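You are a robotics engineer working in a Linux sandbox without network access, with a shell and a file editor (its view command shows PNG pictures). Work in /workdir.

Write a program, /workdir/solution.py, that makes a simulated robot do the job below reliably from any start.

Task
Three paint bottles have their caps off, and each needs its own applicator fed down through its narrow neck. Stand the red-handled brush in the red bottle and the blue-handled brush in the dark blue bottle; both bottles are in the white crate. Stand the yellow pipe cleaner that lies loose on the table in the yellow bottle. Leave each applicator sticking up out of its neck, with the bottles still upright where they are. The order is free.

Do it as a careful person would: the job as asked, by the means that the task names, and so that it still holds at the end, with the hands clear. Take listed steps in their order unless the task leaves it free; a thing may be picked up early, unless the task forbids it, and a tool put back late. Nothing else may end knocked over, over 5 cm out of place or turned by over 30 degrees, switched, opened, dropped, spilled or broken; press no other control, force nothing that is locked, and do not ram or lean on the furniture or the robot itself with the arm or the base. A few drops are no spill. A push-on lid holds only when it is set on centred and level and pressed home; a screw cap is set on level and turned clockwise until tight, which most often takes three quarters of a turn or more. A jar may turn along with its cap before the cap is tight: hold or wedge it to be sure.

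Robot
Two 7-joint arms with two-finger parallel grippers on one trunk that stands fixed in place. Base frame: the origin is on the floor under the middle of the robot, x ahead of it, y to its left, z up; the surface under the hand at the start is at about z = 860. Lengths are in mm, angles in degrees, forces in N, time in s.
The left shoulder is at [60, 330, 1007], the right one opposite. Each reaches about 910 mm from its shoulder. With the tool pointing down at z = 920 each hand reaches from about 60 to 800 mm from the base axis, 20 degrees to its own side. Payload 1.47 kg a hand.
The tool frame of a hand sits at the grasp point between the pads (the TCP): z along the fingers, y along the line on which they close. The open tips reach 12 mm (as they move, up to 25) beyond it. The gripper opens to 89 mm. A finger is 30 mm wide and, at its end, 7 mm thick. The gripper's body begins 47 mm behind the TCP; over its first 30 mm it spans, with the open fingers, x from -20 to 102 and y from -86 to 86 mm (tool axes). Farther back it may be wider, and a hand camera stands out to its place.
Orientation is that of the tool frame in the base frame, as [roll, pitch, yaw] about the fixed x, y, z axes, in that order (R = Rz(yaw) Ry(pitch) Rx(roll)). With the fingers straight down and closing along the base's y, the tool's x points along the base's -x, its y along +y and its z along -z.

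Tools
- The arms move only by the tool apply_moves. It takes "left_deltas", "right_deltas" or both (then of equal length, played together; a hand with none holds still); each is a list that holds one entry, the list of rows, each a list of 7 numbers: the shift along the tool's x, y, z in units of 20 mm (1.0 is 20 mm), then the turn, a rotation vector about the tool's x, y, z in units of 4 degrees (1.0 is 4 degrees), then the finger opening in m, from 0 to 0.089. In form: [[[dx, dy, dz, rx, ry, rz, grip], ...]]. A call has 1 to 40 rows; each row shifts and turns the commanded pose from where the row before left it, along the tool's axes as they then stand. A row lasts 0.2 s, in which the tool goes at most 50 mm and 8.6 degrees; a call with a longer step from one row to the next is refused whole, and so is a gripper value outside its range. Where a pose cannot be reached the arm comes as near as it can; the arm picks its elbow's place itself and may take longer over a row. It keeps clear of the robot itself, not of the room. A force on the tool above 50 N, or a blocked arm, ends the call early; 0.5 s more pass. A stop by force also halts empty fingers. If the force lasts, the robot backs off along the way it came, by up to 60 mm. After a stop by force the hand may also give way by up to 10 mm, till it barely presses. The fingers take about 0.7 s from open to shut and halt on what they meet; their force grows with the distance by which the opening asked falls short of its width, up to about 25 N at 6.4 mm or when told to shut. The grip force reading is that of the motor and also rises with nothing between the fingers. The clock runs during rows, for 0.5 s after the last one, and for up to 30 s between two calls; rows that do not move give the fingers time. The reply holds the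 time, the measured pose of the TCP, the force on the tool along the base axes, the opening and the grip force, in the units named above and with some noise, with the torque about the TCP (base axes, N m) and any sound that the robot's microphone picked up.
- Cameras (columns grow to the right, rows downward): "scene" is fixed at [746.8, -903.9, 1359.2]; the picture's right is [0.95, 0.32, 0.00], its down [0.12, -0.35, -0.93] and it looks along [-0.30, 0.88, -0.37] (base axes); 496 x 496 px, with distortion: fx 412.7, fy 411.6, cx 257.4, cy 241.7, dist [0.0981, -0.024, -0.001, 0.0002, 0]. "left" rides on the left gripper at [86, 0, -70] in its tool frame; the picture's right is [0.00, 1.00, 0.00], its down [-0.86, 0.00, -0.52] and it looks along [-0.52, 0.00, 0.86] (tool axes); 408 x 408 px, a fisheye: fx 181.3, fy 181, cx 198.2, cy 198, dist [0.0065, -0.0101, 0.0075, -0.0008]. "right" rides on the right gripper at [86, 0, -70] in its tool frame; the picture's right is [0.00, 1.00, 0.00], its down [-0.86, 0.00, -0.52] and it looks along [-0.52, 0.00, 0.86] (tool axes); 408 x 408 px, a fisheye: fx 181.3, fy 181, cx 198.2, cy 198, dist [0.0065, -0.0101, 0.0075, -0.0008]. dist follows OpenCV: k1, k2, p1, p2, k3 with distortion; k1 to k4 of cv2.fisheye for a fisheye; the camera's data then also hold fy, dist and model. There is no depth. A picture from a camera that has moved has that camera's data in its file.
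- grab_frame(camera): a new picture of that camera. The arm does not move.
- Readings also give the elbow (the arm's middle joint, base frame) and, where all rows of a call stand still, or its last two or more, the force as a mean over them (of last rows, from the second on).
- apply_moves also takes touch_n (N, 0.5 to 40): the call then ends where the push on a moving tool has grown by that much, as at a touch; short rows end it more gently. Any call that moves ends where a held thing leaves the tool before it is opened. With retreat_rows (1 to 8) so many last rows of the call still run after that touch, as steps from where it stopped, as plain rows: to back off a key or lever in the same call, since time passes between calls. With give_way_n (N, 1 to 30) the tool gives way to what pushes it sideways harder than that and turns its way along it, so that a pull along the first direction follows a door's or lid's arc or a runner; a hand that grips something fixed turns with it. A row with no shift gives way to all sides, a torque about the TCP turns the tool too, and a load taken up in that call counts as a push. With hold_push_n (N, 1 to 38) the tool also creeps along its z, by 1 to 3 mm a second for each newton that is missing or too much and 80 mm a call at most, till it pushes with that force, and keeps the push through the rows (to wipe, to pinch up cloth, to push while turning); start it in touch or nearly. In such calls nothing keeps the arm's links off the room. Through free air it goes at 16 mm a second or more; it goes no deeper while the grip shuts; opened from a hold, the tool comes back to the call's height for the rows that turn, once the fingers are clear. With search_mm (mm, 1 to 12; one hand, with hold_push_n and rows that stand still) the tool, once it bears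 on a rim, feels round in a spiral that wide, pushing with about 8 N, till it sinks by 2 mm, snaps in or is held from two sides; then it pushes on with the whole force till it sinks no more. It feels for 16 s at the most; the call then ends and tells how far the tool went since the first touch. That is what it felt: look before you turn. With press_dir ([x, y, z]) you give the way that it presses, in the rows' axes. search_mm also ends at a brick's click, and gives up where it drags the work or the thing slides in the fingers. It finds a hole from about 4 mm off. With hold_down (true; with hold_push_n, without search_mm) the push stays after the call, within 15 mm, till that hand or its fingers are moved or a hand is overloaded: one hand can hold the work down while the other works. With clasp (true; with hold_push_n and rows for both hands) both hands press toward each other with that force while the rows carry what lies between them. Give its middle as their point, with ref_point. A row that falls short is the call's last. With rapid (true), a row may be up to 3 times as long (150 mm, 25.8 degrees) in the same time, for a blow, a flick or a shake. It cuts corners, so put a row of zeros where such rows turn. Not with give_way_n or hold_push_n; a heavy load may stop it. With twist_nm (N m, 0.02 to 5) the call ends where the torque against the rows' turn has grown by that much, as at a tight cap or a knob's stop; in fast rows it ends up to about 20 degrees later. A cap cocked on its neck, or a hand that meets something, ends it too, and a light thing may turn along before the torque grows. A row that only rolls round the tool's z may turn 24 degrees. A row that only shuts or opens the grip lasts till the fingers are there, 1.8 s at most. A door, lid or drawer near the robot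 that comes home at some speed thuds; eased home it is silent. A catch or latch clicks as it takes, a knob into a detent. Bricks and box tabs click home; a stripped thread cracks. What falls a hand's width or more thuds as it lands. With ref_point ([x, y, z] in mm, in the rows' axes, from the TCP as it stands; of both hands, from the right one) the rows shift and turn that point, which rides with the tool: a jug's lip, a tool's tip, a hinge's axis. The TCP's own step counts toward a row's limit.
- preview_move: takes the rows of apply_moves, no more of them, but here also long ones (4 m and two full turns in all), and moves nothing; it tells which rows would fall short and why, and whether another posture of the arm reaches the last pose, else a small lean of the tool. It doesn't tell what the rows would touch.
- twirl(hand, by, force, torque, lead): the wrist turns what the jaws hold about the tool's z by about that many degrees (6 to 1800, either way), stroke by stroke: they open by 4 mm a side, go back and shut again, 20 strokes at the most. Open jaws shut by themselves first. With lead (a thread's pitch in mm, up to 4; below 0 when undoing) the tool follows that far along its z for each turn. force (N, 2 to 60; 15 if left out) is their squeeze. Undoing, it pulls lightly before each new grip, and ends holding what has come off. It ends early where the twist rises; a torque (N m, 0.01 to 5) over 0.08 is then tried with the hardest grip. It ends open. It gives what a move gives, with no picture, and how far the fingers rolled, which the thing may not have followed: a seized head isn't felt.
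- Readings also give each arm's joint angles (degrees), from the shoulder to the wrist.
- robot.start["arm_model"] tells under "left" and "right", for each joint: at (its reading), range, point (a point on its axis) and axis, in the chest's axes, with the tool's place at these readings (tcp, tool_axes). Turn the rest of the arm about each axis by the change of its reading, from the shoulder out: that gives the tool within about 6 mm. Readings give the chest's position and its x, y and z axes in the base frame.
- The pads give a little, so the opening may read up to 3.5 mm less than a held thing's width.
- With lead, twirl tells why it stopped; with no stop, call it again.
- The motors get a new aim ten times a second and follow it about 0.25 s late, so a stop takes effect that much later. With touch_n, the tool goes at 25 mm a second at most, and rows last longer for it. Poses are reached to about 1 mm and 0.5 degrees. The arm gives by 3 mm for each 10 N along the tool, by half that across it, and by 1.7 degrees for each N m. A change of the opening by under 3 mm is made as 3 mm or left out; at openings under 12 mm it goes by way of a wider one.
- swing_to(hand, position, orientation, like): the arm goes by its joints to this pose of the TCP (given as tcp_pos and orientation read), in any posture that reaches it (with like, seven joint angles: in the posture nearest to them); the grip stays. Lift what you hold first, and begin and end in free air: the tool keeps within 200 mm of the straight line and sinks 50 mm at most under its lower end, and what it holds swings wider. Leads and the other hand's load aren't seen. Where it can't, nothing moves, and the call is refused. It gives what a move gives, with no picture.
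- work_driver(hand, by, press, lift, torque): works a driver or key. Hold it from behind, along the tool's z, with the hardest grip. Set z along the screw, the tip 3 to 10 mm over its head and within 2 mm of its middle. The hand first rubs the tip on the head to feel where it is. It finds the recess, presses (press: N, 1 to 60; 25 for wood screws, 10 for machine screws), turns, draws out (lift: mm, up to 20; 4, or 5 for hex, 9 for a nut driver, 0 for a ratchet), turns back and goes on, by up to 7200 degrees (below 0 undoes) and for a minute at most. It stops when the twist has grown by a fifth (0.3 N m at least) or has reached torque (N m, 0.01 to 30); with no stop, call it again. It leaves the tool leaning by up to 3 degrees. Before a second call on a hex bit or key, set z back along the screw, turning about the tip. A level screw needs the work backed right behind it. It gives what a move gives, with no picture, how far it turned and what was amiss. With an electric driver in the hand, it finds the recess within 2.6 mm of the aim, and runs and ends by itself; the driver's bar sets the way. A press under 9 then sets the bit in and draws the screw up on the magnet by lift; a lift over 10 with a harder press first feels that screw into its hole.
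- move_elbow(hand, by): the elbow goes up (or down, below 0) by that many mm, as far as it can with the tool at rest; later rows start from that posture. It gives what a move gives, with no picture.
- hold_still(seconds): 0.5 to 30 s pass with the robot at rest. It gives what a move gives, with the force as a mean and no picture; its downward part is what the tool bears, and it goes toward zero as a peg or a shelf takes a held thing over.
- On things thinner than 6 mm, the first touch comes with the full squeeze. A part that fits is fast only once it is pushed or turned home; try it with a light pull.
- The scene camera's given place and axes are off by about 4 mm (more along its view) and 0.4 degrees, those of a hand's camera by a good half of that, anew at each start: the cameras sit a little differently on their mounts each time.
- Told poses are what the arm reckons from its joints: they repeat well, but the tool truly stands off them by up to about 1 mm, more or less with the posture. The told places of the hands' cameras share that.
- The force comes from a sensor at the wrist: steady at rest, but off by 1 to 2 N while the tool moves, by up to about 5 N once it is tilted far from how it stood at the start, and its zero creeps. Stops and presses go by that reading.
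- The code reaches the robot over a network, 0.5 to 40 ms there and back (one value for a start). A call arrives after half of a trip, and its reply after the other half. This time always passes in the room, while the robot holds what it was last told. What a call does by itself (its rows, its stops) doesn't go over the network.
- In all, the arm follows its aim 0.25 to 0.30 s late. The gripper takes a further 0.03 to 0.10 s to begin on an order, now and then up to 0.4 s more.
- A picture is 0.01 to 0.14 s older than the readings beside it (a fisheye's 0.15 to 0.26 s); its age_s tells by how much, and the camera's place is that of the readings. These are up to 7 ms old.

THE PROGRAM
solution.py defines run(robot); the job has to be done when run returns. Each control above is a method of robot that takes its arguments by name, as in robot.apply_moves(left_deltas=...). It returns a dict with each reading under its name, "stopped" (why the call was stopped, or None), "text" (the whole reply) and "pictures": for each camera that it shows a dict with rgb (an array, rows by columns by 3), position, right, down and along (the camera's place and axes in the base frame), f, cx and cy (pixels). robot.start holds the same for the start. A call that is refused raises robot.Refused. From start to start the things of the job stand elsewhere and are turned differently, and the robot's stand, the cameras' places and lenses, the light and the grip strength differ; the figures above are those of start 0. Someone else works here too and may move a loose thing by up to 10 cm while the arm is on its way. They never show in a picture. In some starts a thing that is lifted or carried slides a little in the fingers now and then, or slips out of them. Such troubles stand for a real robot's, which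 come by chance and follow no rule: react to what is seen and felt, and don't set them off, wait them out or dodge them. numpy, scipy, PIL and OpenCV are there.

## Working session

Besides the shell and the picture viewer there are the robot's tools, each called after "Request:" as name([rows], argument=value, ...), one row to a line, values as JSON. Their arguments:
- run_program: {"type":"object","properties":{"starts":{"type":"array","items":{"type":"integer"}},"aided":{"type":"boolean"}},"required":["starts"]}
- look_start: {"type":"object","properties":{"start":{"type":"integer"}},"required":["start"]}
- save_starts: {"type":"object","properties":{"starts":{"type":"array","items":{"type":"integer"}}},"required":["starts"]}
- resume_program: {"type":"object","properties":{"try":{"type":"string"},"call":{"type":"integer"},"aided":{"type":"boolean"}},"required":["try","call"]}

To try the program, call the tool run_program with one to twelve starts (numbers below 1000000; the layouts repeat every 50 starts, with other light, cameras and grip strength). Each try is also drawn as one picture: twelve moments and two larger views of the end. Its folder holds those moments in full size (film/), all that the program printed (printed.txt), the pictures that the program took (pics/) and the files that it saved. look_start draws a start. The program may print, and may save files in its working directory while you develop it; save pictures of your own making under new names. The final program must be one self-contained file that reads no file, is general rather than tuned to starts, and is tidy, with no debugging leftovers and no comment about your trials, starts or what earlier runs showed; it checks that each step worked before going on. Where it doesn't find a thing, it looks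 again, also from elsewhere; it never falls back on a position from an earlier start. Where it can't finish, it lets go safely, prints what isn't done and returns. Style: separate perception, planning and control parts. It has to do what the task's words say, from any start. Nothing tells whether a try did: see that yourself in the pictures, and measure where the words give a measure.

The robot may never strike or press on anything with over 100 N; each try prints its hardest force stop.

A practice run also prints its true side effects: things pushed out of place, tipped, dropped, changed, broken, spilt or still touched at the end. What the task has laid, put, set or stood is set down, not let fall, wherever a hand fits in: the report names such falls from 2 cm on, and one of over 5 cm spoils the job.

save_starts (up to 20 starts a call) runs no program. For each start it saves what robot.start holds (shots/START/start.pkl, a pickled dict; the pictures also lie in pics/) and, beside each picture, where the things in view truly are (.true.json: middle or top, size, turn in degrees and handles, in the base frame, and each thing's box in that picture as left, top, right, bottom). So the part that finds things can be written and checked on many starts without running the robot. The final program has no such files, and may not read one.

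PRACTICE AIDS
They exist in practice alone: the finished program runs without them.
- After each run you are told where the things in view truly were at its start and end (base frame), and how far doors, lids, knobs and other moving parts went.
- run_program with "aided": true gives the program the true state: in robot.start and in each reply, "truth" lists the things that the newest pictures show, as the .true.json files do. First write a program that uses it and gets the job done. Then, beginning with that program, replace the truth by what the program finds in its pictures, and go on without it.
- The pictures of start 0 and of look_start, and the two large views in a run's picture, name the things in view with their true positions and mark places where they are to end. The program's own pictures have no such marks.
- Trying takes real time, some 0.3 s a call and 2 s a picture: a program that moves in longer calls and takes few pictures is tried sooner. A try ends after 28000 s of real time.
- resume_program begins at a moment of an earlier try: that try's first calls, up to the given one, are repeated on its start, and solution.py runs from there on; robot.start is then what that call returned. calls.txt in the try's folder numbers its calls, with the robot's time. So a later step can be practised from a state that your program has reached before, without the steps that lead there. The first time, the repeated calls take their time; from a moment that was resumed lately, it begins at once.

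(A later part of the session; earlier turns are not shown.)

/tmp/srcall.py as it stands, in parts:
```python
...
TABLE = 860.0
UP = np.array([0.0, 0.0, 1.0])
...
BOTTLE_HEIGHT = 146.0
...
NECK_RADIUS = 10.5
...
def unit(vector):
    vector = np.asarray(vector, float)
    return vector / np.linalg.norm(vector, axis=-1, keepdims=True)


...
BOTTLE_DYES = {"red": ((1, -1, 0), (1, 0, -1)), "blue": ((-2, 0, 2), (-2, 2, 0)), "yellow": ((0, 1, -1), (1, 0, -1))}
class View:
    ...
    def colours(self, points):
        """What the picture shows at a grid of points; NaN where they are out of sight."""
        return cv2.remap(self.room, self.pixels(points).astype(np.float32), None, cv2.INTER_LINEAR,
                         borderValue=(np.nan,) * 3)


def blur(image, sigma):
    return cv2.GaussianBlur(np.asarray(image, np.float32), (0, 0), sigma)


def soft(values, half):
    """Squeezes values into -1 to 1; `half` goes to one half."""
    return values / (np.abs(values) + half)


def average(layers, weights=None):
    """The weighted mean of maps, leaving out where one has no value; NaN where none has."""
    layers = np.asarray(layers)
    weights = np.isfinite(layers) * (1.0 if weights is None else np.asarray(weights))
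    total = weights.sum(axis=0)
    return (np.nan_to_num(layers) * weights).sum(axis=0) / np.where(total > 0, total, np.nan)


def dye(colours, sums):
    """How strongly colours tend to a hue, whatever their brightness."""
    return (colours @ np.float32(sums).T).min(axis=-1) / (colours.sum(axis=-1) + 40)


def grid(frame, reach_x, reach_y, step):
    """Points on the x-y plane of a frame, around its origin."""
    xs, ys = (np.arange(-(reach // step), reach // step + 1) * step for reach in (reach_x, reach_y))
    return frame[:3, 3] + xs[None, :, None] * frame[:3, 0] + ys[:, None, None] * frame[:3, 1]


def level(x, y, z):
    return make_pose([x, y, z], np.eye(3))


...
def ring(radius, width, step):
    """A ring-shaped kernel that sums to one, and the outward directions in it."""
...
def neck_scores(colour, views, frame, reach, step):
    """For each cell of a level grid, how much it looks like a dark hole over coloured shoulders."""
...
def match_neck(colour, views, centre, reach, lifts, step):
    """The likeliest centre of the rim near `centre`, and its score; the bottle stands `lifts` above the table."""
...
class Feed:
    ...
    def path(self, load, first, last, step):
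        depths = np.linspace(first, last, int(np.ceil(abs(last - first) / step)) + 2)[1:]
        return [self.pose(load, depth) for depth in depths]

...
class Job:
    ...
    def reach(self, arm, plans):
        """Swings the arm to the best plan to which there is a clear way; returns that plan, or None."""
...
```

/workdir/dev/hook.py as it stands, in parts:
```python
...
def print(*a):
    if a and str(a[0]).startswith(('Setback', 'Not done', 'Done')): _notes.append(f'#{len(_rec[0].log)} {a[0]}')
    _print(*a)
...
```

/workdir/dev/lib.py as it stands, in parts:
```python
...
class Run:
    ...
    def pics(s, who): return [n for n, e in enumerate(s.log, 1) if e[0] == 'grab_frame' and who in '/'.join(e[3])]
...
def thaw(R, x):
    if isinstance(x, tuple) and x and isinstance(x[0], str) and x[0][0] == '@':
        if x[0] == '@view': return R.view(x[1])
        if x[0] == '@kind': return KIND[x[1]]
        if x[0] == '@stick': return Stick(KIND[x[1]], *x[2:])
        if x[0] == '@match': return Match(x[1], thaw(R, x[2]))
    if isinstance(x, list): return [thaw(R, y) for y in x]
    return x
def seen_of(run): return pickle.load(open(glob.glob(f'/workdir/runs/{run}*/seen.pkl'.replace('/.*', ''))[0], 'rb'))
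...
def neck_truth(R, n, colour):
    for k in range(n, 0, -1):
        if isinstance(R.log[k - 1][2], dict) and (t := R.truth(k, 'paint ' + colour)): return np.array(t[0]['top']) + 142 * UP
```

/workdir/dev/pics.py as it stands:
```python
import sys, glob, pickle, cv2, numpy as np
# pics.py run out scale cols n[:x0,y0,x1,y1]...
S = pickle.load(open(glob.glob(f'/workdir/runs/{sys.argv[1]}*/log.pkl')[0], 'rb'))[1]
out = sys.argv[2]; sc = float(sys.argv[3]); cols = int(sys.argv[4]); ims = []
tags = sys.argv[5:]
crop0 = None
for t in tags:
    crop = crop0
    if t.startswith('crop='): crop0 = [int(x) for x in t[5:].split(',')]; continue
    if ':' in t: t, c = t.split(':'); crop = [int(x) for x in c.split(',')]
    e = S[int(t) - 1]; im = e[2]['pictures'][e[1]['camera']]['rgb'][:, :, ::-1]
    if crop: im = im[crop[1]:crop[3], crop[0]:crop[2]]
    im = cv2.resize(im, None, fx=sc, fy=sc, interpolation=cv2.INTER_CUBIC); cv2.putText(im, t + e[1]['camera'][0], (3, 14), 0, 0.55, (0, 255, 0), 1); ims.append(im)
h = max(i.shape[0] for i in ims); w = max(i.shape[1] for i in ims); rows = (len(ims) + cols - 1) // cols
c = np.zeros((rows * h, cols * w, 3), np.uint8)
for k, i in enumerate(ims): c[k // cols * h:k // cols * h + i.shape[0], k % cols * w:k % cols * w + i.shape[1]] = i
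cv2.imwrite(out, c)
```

```bash
cd /workdir && cat > dev/yeltest.py <<'E'
import sys, os; sys.path.insert(0,'/workdir/dev')
from lib import *
import srcall as S
runs=[os.path.basename(d) for a in sys.argv[1:] for d in sorted(glob.glob(f'/workdir/runs/{a}*'))]
dyes=[((0, 1, -1), (1, 0, -1)),((-0.5, 1.5, -1), (1, 0, -1)),((-1, 2, -1), (1, 0, -1)),((-1.2, 2.4, -1.2), (1, 0, -1))]
for run in runs:
    R=Run(run+'/.')
    for name,n,a,r,who in seen_of(run+'/.'):
        if name!='find_neck' or a[0]!='yellow': continue
        a=thaw(R,a); t=neck_truth(R,n,'yellow')
        fr=level(*a[2],TABLE+BOTTLE_HEIGHT+1)
        s=''
        for dy in dyes:
            S.BOTTLE_DYES['yellow']=dy
            m,pts=neck_scores('yellow',a[1],fr,a[3],1.5)
            d=np.linalg.norm(pts[...,:2]-t[:2],axis=2); near=d<14; far=d>45
            k=np.where(far,m,0).argmax(); kk=np.where(d<45,m,0).argmax()
            s+=' | %.2f %.2f e%2.0f at %4.0f %4.0f'%(m[near].max(),m[far].max(),d.flat[kk],*pts.reshape(-1,3)[k][:2])
        print(f'{run[:3]}/{run[9:]:2} %3.0f %4.0f'%tuple(t[:2]),s)
        break
E
python3 dev/yeltest.py 012 013
```

```text
012/0  251 -184  | 0.49 0.21 e10 at  584 -194 | 0.45 0.19 e10 at  252 -134 | 0.38 0.17 e10 at  252 -134 | 0.40 0.18 e10 at  252 -134
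012/1  425 -259  | 0.35 0.21 e 3 at  583 -194 | 0.34 0.15 e 3 at  601  357 | 0.31 0.14 e 3 at  658 -130 | 0.33 0.14 e 3 at  658 -130
012/3  291  -91  | 0.43 0.32 e 3 at  656 -168 | 0.40 0.22 e 3 at  656 -168 | 0.35 0.15 e 3 at  631 -250 | 0.36 0.16 e 3 at  631 -250
012/4  463   13  | 0.30 0.26 e 2 at  628 -216 | 0.27 0.19 e 2 at  460  328 | 0.23 0.18 e 2 at  460  328 | 0.24 0.19 e 2 at  460  328
012/5  539    0  | 0.42 0.28 e 1 at  642 -190 | 0.39 0.20 e 1 at  642 -190 | 0.32 0.16 e 1 at  278 -252 | 0.34 0.17 e 1 at  278 -252
012/6  242  -73  | 0.31 0.29 e11 at  655 -165 | 0.29 0.22 e11 at  655 -165 | 0.26 0.13 e11 at  654 -222 | 0.28 0.14 e11 at  654 -222
013/10 194  -27  | 0.24 0.29 e19 at  656 -171 | 0.23 0.19 e19 at  656 -171 | 0.21 0.13 e19 at  474  274 | 0.22 0.13 e19 at  474  274
013/11 324 -115  | 0.43 0.24 e 1 at  649 -130 | 0.41 0.18 e 1 at  649 -130 | 0.36 0.17 e 1 at  458  324 | 0.38 0.17 e 1 at  458  324
013/12 412 -211  | 0.47 0.23 e 3 at  535  276 | 0.44 0.21 e 3 at  535  276 | 0.38 0.18 e 3 at  535  276 | 0.40 0.19 e 3 at  535  276
013/13 322  -68  | 0.42 0.28 e 2 at  654 -168 | 0.40 0.21 e 2 at  654 -168 | 0.35 0.12 e 2 at  258 -202 | 0.37 0.12 e 2 at  258 -202
013/14 394 -211  | 0.41 0.28 e 2 at  610  267 | 0.40 0.21 e 2 at  458  326 | 0.37 0.18 e 2 at  458  326 | 0.39 0.19 e 2 at  458  326
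013/15 353 -166  | 0.42 0.24 e 1 at  535  279 | 0.40 0.23 e 1 at  535  279 | 0.35 0.21 e 1 at  535  279 | 0.37 0.23 e 1 at  535  279
013/16 305 -119  | 0.37 0.29 e 2 at  638 -129 | 0.34 0.18 e 2 at  552  300 | 0.29 0.15 e 2 at  552  302 | 0.30 0.16 e 2 at  552  302
013/17 354 -102  | 0.42 0.29 e 1 at  654 -166 | 0.39 0.21 e 1 at  654 -166 | 0.34 0.14 e 1 at  254 -188 | 0.36 0.15 e 1 at  254 -188
013/18 355 -138  | 0.43 0.23 e 2 at  576 -198 | 0.40 0.16 e 2 at  576 -198 | 0.35 0.15 e 2 at  656 -134 | 0.37 0.16 e 2 at  656 -134
013/7  226 -129  | 0.42 0.28 e12 at  655 -166 | 0.39 0.21 e12 at  655 -166 | 0.33 0.15 e12 at  252  -81 | 0.35 0.16 e12 at  252  -81
013/8  423 -155  | 0.41 0.31 e 1 at  658 -170 | 0.40 0.23 e 1 at  660 -171 | 0.37 0.14 e 1 at  252 -189 | 0.39 0.14 e 1 at  252 -189
013/9  417 -168  | 0.42 0.26 e 2 at  652 -165 | 0.40 0.18 e 2 at  654 -224 | 0.36 0.14 e 2 at  252 -188 | 0.38 0.15 e 2 at  252 -188
```

```bash
cd /workdir && cat > dev/necktest.py <<'E'
import sys, os; sys.path.insert(0,'/workdir/dev')
from lib import *
import srcall as S
runs=[os.path.basename(d) for a in sys.argv[1:] for d in sorted(glob.glob(f'/workdir/runs/{a}*'))]
S.BOTTLE_DYES['yellow']=((-0.8,1.8,-1),(1,0,-1))
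for run in runs:
    R=Run(run+'/.')
    for name,n,a,r,who in seen_of(run+'/.'):
        if name!='confirm_neck': continue
        c,views,neck=thaw(R,a); t=neck_truth(R,n,c)
        s=''
        true=0 if c=='yellow' else 7
        for lift in (true,true-3,true-6):
            f,sc=match_neck(c,views,neck,(20,20),[lift],0.5)
            s+=' | %.2f %5.1f %5.1f'%(sc,*(f-t)[:2])
        f,sc=match_neck(c,views[-1:],neck,(20,20),[true],0.5); s+=' | top %.2f %5.1f %5.1f'%(sc,*(f-t)[:2])
        print(f'{c[:3]} {run[:3]}/{run[9:]:2} {len(views)} rough %5.1f %5.1f'%tuple((neck-t)[:2]),s)
E
python3 dev/necktest.py 012 013 | sort
```

```text
blu 012/0  3 rough   2.0   2.0  | 0.36  -2.5   0.0 | 0.36  -2.5   0.0 | 0.36  -2.0   0.5 | top 0.33  -2.0  -0.5
blu 012/1  3 rough   2.0   0.5  | 0.46   0.5   0.5 | 0.48   1.0   0.5 | 0.50   1.0   0.5 | top 0.46   1.0   1.0
blu 012/3  3 rough   0.5   1.5  | 0.45   0.0   2.0 | 0.47   0.0   2.0 | 0.47   0.0   2.0 | top 0.43  -0.5   2.0
blu 012/4  3 rough   0.5   1.0  | 0.43   0.0   2.0 | 0.43   0.5   1.5 | 0.44   0.5   0.5 | top 0.43   0.0   0.5
blu 012/5  3 rough   0.0  -1.0  | 0.37   0.5   1.5 | 0.38   1.0   1.5 | 0.38  -0.5   1.0 | top 0.38  -2.0   2.0
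blu 012/6  3 rough   2.0   1.5  | 0.35   1.5   2.5 | 0.39   2.0   2.5 | 0.41   2.5   2.5 | top 0.34   1.5   1.5
blu 013/10 3 rough   0.5   1.5  | 0.38  -0.5   1.0 | 0.42   0.0   0.5 | 0.44   0.0   0.5 | top 0.32  -0.5   0.5
blu 013/11 3 rough   0.5  -2.0  | 0.44   1.0   0.5 | 0.44   1.5   0.0 | 0.45   1.5  -1.0 | top 0.49   1.0  -1.5
blu 013/12 3 rough   6.0  -3.0  | 0.42   1.0   1.0 | 0.44   2.0   1.5 | 0.45   3.0   1.5 | top 0.48   1.5   2.5
blu 013/13 3 rough   3.5   1.5  | 0.39   1.5   2.5 | 0.43   2.0   3.0 | 0.47   2.0   3.0 | top 0.43   1.5   2.5
blu 013/14 3 rough   0.5   1.0  | 0.32  -0.5   2.5 | 0.34  -0.5   2.5 | 0.34   0.0   2.0 | top 0.24   0.0   2.0
blu 013/15 3 rough   1.5   1.5  | 0.43  -1.5   1.5 | 0.44  -0.5   1.5 | 0.44   0.0   2.0 | top 0.45  -2.5   1.0
blu 013/16 3 rough   1.5  -0.5  | 0.37   1.5   1.5 | 0.40   2.0   2.0 | 0.42   2.0   2.0 | top 0.38   1.0   1.5
blu 013/17 3 rough   5.0   4.5  | 0.33   2.0   2.5 | 0.36   2.5   3.0 | 0.39   2.5   3.0 | top 0.30   2.0   2.5
blu 013/18 3 rough   2.0   2.0  | 0.33  -0.5   1.0 | 0.35   0.0   0.5 | 0.35   0.0   1.0 | top 0.24   0.0   1.5
red 012/0  3 rough  -1.0   0.0  | 0.53  -2.0   0.5 | 0.55  -1.5   0.0 | 0.56  -1.0   0.0 | top 0.55  -1.5  -1.0
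red 012/1  3 rough   2.0  -3.0  | 0.57   1.0  -0.5 | 0.57   1.5  -0.5 | 0.57   2.0   0.0 | top 0.56   1.0  -0.5
red 012/3  3 rough   0.5   1.0  | 0.56   0.0   1.0 | 0.58   0.5   1.0 | 0.57   1.0   1.0 | top 0.57   0.0   1.0
red 012/4  3 rough  -1.0   0.5  | 0.57   0.0   1.0 | 0.58   0.5   1.0 | 0.58   0.5   0.5 | top 0.59  -0.5  -0.5
red 012/5  3 rough   0.0  -1.5  | 0.57   0.0   0.0 | 0.57   0.5   0.0 | 0.56   0.5   0.0 | top 0.56   0.0   0.5
red 012/6  3 rough   0.5  -0.5  | 0.58   1.5   0.5 | 0.58   1.5   0.5 | 0.57   2.0   0.5 | top 0.56   1.0   0.5
red 013/10 3 rough   0.5  -0.5  | 0.54  -1.0  -0.5 | 0.57  -0.5  -0.5 | 0.58  -0.5  -0.5 | top 0.57  -1.0  -1.5
red 013/11 3 rough   0.5  -2.5  | 0.58   0.5  -1.0 | 0.59   1.0  -1.0 | 0.59   1.0  -1.0 | top 0.57   1.0  -1.0
red 013/12 3 rough   3.0  -3.5  | 0.57   1.5  -1.0 | 0.59   2.0  -1.0 | 0.58   2.5  -1.0 | top 0.60   2.0  -1.0
red 013/13 3 rough   2.0  -0.5  | 0.50   1.5   0.5 | 0.56   1.5   0.5 | 0.59   2.0   0.5 | top 0.56   2.0   0.0
red 013/14 3 rough  -1.0  -1.0  | 0.57  -0.5   1.0 | 0.57   0.0   1.0 | 0.55   0.0   1.0 | top 0.59   0.0   0.5
red 013/15 3 rough   0.0  -0.5  | 0.52  -1.5   1.5 | 0.56  -1.0   1.5 | 0.57  -0.5   1.5 | top 0.57  -1.5   1.0
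red 013/16 3 rough   0.0   0.5  | 0.51   1.0   1.0 | 0.55   1.5   1.0 | 0.57   2.0   1.0 | top 0.55   0.5   0.0
red 013/17 3 rough   3.5   2.5  | 0.56   1.5   0.5 | 0.56   1.5   0.0 | 0.56   1.5  -0.5 | top 0.58   1.0  -1.0
red 013/18 3 rough   2.0   0.0  | 0.53   0.0   0.5 | 0.57   0.5   0.5 | 0.58   1.0   0.5 | top 0.56   0.5   0.0
yel 012/0  3 rough   8.0   2.5  | 0.48   0.0   0.5 | 0.51   0.0   0.5 | 0.52   0.0   1.0 | top 0.54   0.0   1.0
yel 012/0  3 rough   9.5   4.0  | 0.44  -2.0   0.5 | 0.47  -2.0   0.0 | 0.48  -2.5   0.0 | top 0.48  -2.5   0.5
yel 012/1  3 rough   0.5   2.5  | 0.40   0.0  -1.0 | 0.43  -0.5  -1.5 | 0.45  -0.5  -2.0 | top 0.46  -0.5  -1.5
yel 012/3  3 rough   2.5  -0.5  | 0.46   0.0  -0.5 | 0.47   0.0  -1.0 | 0.47   0.0  -1.5 | top 0.48   0.0  -0.5
yel 012/4  3 rough  -1.5   0.5  | 0.41   0.0   1.0 | 0.44   0.5   0.5 | 0.45   1.0   0.5 | top 0.46  -0.5   0.0
yel 012/5  3 rough  -1.0   0.0  | 0.46   0.5   0.5 | 0.49   1.0   0.5 | 0.50   1.5   0.0 | top 0.49   0.0  -0.5
yel 012/6  3 rough   9.5   2.5  | 0.51   1.0  -0.5 | 0.52   1.0  -1.0 | 0.52   0.5  -1.5 | top 0.55   1.0  -0.5
yel 013/10 3 rough   2.0   1.5  | 0.56  -1.0  -0.5 | 0.58  -1.0  -1.0 | 0.58  -1.0  -1.5 | top 0.58  -1.0  -1.0
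yel 013/10 3 rough 413.0 -130.5  | 0.07 397.0 -112.5 | 0.06 396.5 -112.5 | 0.06 396.0 -112.0 | top 0.07 396.0 -134.0
yel 013/10 3 rough 456.5 -139.5  | 0.09 473.5 -154.5 | 0.09 474.5 -154.5 | 0.09 475.0 -154.0 | top 0.12 474.5 -154.0
yel 013/10 3 rough 458.0 -141.0  | 0.07 475.5 -156.0 | 0.08 475.0 -155.0 | 0.08 475.0 -155.5 | top 0.11 475.5 -154.0
yel 013/10 3 rough 458.0 -141.0  | 0.10 474.0 -155.0 | 0.10 475.0 -155.5 | 0.11 475.5 -155.5 | top 0.10 476.0 -155.0
yel 013/10 3 rough 461.0 -142.5  | 0.09 475.5 -155.0 | 0.10 476.0 -155.0 | 0.10 476.5 -155.0 | top 0.12 477.0 -153.5
yel 013/10 3 rough 461.0 -142.5  | 0.09 476.0 -156.0 | 0.10 476.5 -156.0 | 0.10 477.0 -156.0 | top 0.12 476.5 -155.0
yel 013/10 3 rough 462.5 -144.0  | 0.07 476.5 -157.5 | 0.07 477.5 -157.5 | 0.08 478.0 -157.0 | top 0.09 477.5 -154.0
yel 013/11 3 rough   2.5   1.0  | 0.45   0.5  -1.0 | 0.47   0.5  -1.5 | 0.47   0.0  -2.0 | top 0.50   0.0  -1.0
yel 013/12 3 rough   0.0   2.5  | 0.41   1.0  -0.5 | 0.40   0.5  -1.0 | 0.39   0.5  -1.0 | top 0.45   1.5   0.0
yel 013/13 3 rough   1.5   0.5  | 0.41   1.0  -0.5 | 0.43   1.0  -0.5 | 0.44   1.0  -1.0 | top 0.45   0.5  -0.5
yel 013/14 3 rough   0.0   2.5  | 0.44   0.0   1.5 | 0.47   0.0   1.0 | 0.48  -0.5   0.5 | top 0.49  -0.5   0.5
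yel 013/15 3 rough   0.5   1.0  | 0.44  -1.5   0.5 | 0.45  -1.5   0.0 | 0.46  -2.0   0.0 | top 0.46  -2.0   0.5
yel 013/16 3 rough   2.0   0.5  | 0.41   1.5   0.0 | 0.45   1.5   0.0 | 0.47   1.5  -0.5 | top 0.46   1.5   0.0
yel 013/17 3 rough   1.0   0.0  | 0.35   1.5  -0.5 | 0.38   2.0  -1.0 | 0.40   2.0  -1.5 | top 0.44   1.0  -2.0
yel 013/18 3 rough   0.0   1.5  | 0.44   0.5   0.5 | 0.44   0.5   0.0 | 0.44   0.5   0.0 | top 0.46   1.0   1.0Traceback (most recent call last):
  File "/workdir/dev/necktest.py", line 15, in <module>
    s+=' | %.2f %5.1f %5.1f'%(sc,*(f-t)[:2])
                                   ~^~
TypeError: unsupported operand type(s) for -: 'float' and 'NoneType'
```

```bash
cd /workdir && cat > dev/cratetest.py <<'E'
import sys, os; sys.path.insert(0,'/workdir/dev')
from lib import *
import srcall as S
runs=[os.path.basename(d) for a in sys.argv[1:] for d in sorted(glob.glob(f'/workdir/runs/{a}*'))]
def truth_any(R,c):
    for e in R.log:
        if isinstance(e[2],dict):
            for t in e[2].get('truth',[]):
                if t['name']=='paint '+c: return np.array(t['top'])+142*UP
for run in runs:
    R=Run(run+'/.'); s=''
    for name,n,a,r,who in seen_of(run+'/.'):
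        if name!='find_neck' or a[0]=='yellow': continue
        a=thaw(R,a); t=truth_any(R,a[0])
        if t is None: t=r
        m,pts=neck_scores(a[0],a[1],level(*a[2],1013),a[3],1.5)
        d=np.linalg.norm(pts[...,:2]-t[:2],axis=2); near=d<14; far=d>25
        k=np.where(far,m,0).argmax(); kk=np.where(d<25,m,0).argmax()
        s+=' | %s %d %.2f %.2f e%2.0f at %4.0f %4.0f'%(a[0],len(a[1]),m[near].max(),m[far].max(),d.flat[kk],*(pts.reshape(-1,3)[k]-t)[:2])
    print(f'{run[:3]}/{run[9:]:2}',s)
E
python3 dev/cratetest.py 012 013; python3 dev/score.py -r is_in_place 012 013 | awk '{print $NF,$1,$2,$4}' | sort -g | head -12 | paste - - - -
```

```text
012/0   | blue 3 0.42 0.27 e 2 at  -79  221 | red 3 0.49 0.30 e 2 at  144  -62
012/1   | blue 3 0.46 0.32 e 2 at  -76  218 | red 3 0.55 0.32 e 2 at  149  -64
012/3   | blue 3 0.46 0.31 e 2 at  -78  201 | red 3 0.51 0.31 e 1 at   -6   37
012/4   | blue 3 0.42 0.25 e 1 at  -73  174 | red 3 0.56 0.34 e 1 at   60 -282
012/5   | blue 3 0.42 0.29 e 2 at  -92  216 | red 3 0.48 0.41 e 2 at -182  216
012/6   | blue 3 0.40 0.29 e 2 at  -76  204 | red 3 0.53 0.31 e 2 at   -6   37
013/10  | blue 3 0.42 0.30 e 2 at  -78  204 | red 3 0.53 0.32 e 1 at   -6   37
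013/11  | blue 3 0.42 0.32 e 2 at  -88  175 | red 3 0.59 0.35 e 3 at   59 -282
013/12  | blue 3 0.41 0.27 e 2 at  -88  200 | red 3 0.45 0.33 e 2 at -184  196
013/13  | blue 3 0.50 0.30 e 2 at  -79  201 | red 3 0.50 0.31 e 1 at   -6   36
013/14  | blue 3 0.39 0.23 e 1 at  -73  172 | red 3 0.57 0.32 e 1 at   59 -277
013/15  | blue 3 0.45 0.26 e 3 at  -93  202 | red 3 0.49 0.28 e 3 at    6   28
013/16  | blue 3 0.39 0.24 e 2 at -106  145 | red 3 0.46 0.32 e 2 at   51 -284
013/17  | blue 3 0.36 0.29 e 4 at  -74  201 | red 3 0.50 0.35 e 2 at   -6   38
013/18  | blue 3 0.40 0.28 e 2 at  -74  218 | red 3 0.51 0.32 e 2 at  146  -62
013/7   | blue 3 0.38 0.30 e 2 at  -75  201 | red 3 0.55 0.31 e 1 at   -6   37
013/8   | blue 3 0.45 0.29 e 2 at  -78  202 | red 3 0.49 0.32 e 1 at   -6   37
013/9   | blue 3 0.48 0.33 e 2 at  -79  201 | red 3 0.51 0.30 e 1 at   -7   37
0.18 012/0 #208 yell	0.22 012/3 #159 yell	0.32 012/0 #227 yell	0.33 013/16 #145 red
0.34 013/8 #175 yell	0.37 013/12 #184 yell	0.38 013/10 #59 blue	0.38 013/9 #153 yell
0.39 012/4 #169 yell	0.39 012/4 #229 yell	0.39 013/14 #158 yell	0.39 013/17 #189 yell
```

```bash
cd /workdir && python3 dev/pics.py 013_start14 v/a.png 2.2 3 crop=100,60,300,260 $(python3 - <<'E'
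import sys; sys.path.insert(0,'dev')
from lib import *
R=Run('013_start14'); print(*R.pics('measure_neck')[:6])
E
)
```

```text
(no output)
```

View /workdir/v/a.png

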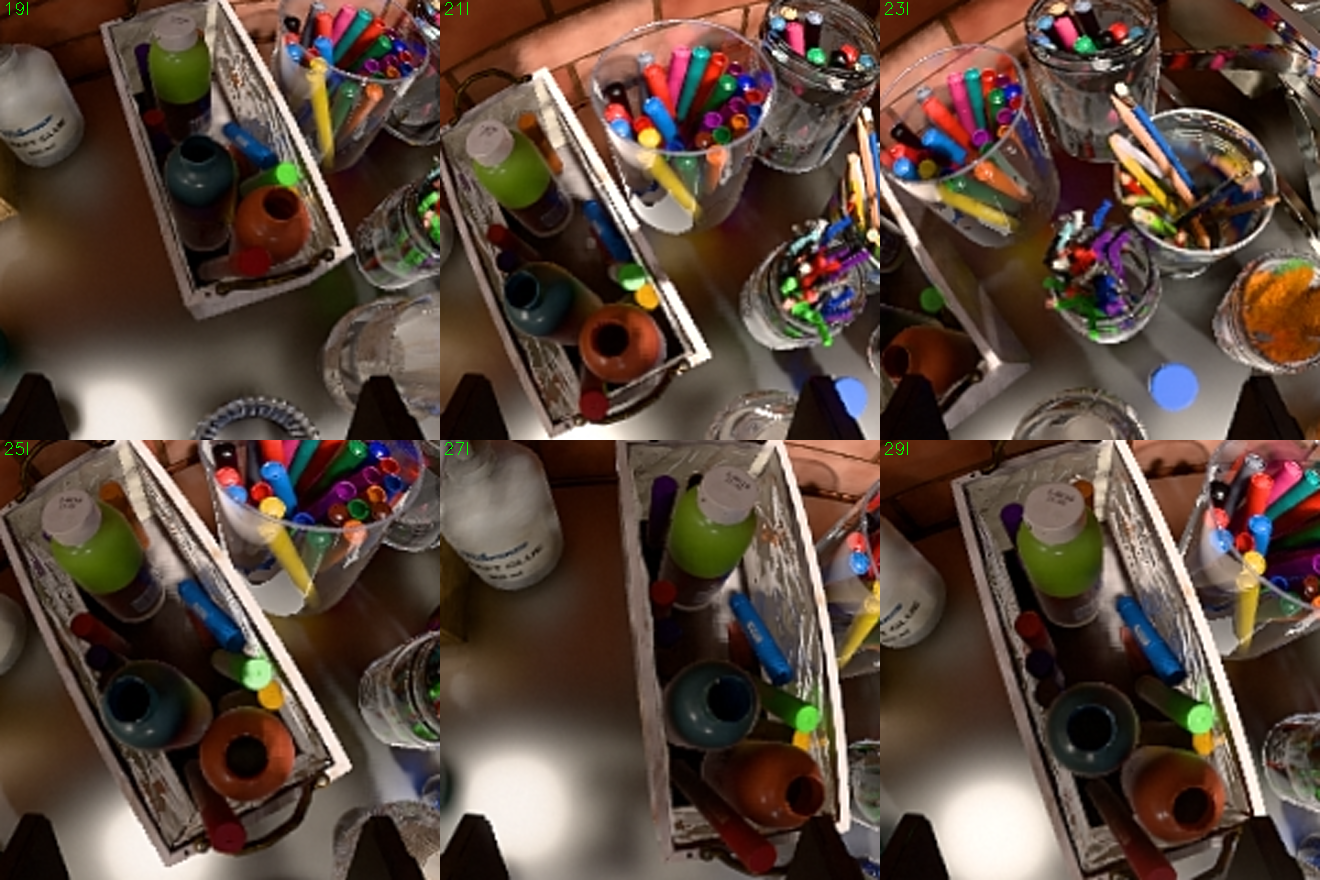

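```bash
cd /workdir && cat > dev/cratetest2.py <<'E'
import sys, os; sys.path.insert(0,'/workdir/dev')
from lib import *
import srcall as S
S.BOTTLE_DYES['yellow']=((-0.8,1.8,-1),(1,0,-1))
runs=[os.path.basename(d) for a in sys.argv[1:] for d in sorted(glob.glob(f'/workdir/runs/{a}*'))]
def truth_any(R,c):
    for e in R.log:
        if isinstance(e[2],dict):
            for t in e[2].get('truth',[]):
                if t['name']=='paint '+c: return np.array(t['top'])+142*UP
def parts(colour, views, frame, reach, step):
    points = grid(frame, reach[0] + 36, reach[1] + 36, step)
    rim, outward_x, outward_y = ring(NECK_RADIUS, max(0.7, 0.6 * step), step)
    shoulders, surround = ring(19.5, 2.5, step)[0], ring(34.0, 2.5, step)[0]
    holes, dyes, weights, edges = [], [], [], []
    for view in views:
        seen = view.colours(points)
        slope_y, slope_x = np.nan_to_num(np.gradient(blur(np.log(seen.max(axis=2) + 12), 0.7 / step), step))
        size = np.hypot(slope_x, slope_y) + 0.1
        holes.append(cv2.filter2D(slope_x / size, -1, rim * outward_x) + cv2.filter2D(slope_y / size, -1, rim * outward_y))
        hue = soft(np.nan_to_num(dye(view.colours(points - 24 * UP), S.BOTTLE_DYES[colour])), 0.15).clip(0)
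        dyes.append(cv2.filter2D(hue, -1, shoulders) - 0.4 * cv2.filter2D(hue, -1, surround))
        in_sight = cv2.filter2D(np.isfinite(seen[..., 0]).astype(np.float32), -1, shoulders) > 0.85
        weights.append(in_sight * unit(view.eye - points)[..., 2].clip(0) ** 4)
    trust = np.minimum(np.sum(weights, axis=0) / 0.4, 1)
    e = int(36 // step)
    return [x[e:-e,e:-e] for x in (trust, np.nan_to_num(average(holes, weights)).clip(0), np.nan_to_num(average(dyes, weights)).clip(0), points)]
rows=[]
for run in runs:
    R=Run(run+'/.'); done=set()
    for name,n,a,r,who in seen_of(run+'/.'):
        if name not in ('find_neck','confirm_neck') or (name,a[0]) in done: continue
        a=thaw(R,a); t=truth_any(R,a[0])
        if t is None: t=r
        if t is None: continue
        if name=='confirm_neck' and np.linalg.norm(a[2]-t)>30: continue
        done.add((name,a[0]))
        z=1006 if a[0]=='yellow' else 1013
        tr,h,dy,pts=parts(a[0],a[1],level(*a[2][:2],z),a[3] if name=='find_neck' else (130,130),1.5 if name=='find_neck' else 0.75)
        d=np.linalg.norm(pts[...,:2]-t[:2],axis=2); near=d<14; far=d>30
        out=[]
        for p in (0.5,0.67,0.8):
            m=tr*h**p*dy**(1-p); out+=[m[near].max(),m[far].max()]
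        m=tr*np.sqrt(h*dy); k=np.where(near,m,0).argmax(); kf=np.where(far,m,0).argmax()
        rows.append((name,a[0],out+[h.flat[k],dy.flat[k],h.flat[kf],dy.flat[kf]]))
np.set_printoptions(precision=2)
for name in ('find_neck','confirm_neck'):
    for c in ('blue','red','yellow'):
        x=np.array([r[2] for r in rows if r[:2]==(name,c)])
        print(name,c,len(x)); print('  min',x.min(0)); print('  max',x.max(0)); print('  worst ratio',(x[:,0:6:2]/x[:,1:6:2]).min(0))
E
python3 dev/cratetest2.py 012 013
```

```text
find_neck blue 18
  min [0.36 0.23 0.39 0.25 0.41 0.24 0.42 0.26 0.15 0.15]
  max [0.5  0.33 0.51 0.34 0.53 0.37 0.58 0.45 0.41 0.45]
  worst ratio [1.25 1.29 1.25]
find_neck red 18
  min [0.45 0.28 0.42 0.29 0.4  0.3  0.37 0.52 0.25 0.26]
  max [0.59 0.41 0.59 0.42 0.6  0.42 0.63 0.57 0.43 0.39]
  worst ratio [1.18 1.13 1.09]
find_neck yellow 18
  min [0.26 0.13 0.24 0.16 0.22 0.18 0.19 0.3  0.14 0.06]
  max [0.42 0.21 0.44 0.24 0.46 0.27 0.48 0.39 0.46 0.24]
  worst ratio [1.33 1.03 0.84]
confirm_neck blue 18
  min [0.32 0.15 0.37 0.16 0.41 0.2  0.44 0.17 0.15 0.1 ]
  max [0.46 0.22 0.49 0.26 0.51 0.3  0.6  0.39 0.42 0.2 ]
  worst ratio [1.51 1.53 1.47]
confirm_neck red 18
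  min [0.5  0.24 0.49 0.23 0.49 0.23 0.48 0.51 0.2  0.26]
  max [0.59 0.29 0.6  0.29 0.62 0.29 0.64 0.56 0.29 0.33]
  worst ratio [1.79 1.78 1.78]
confirm_neck yellow 18
  min [0.35 0.08 0.37 0.09 0.38 0.1  0.37 0.29 0.09 0.06]
  max [0.56 0.2  0.6  0.23 0.62 0.26 0.66 0.48 0.26 0.18]
  worst ratio [2.33 2.19 2.07]
```

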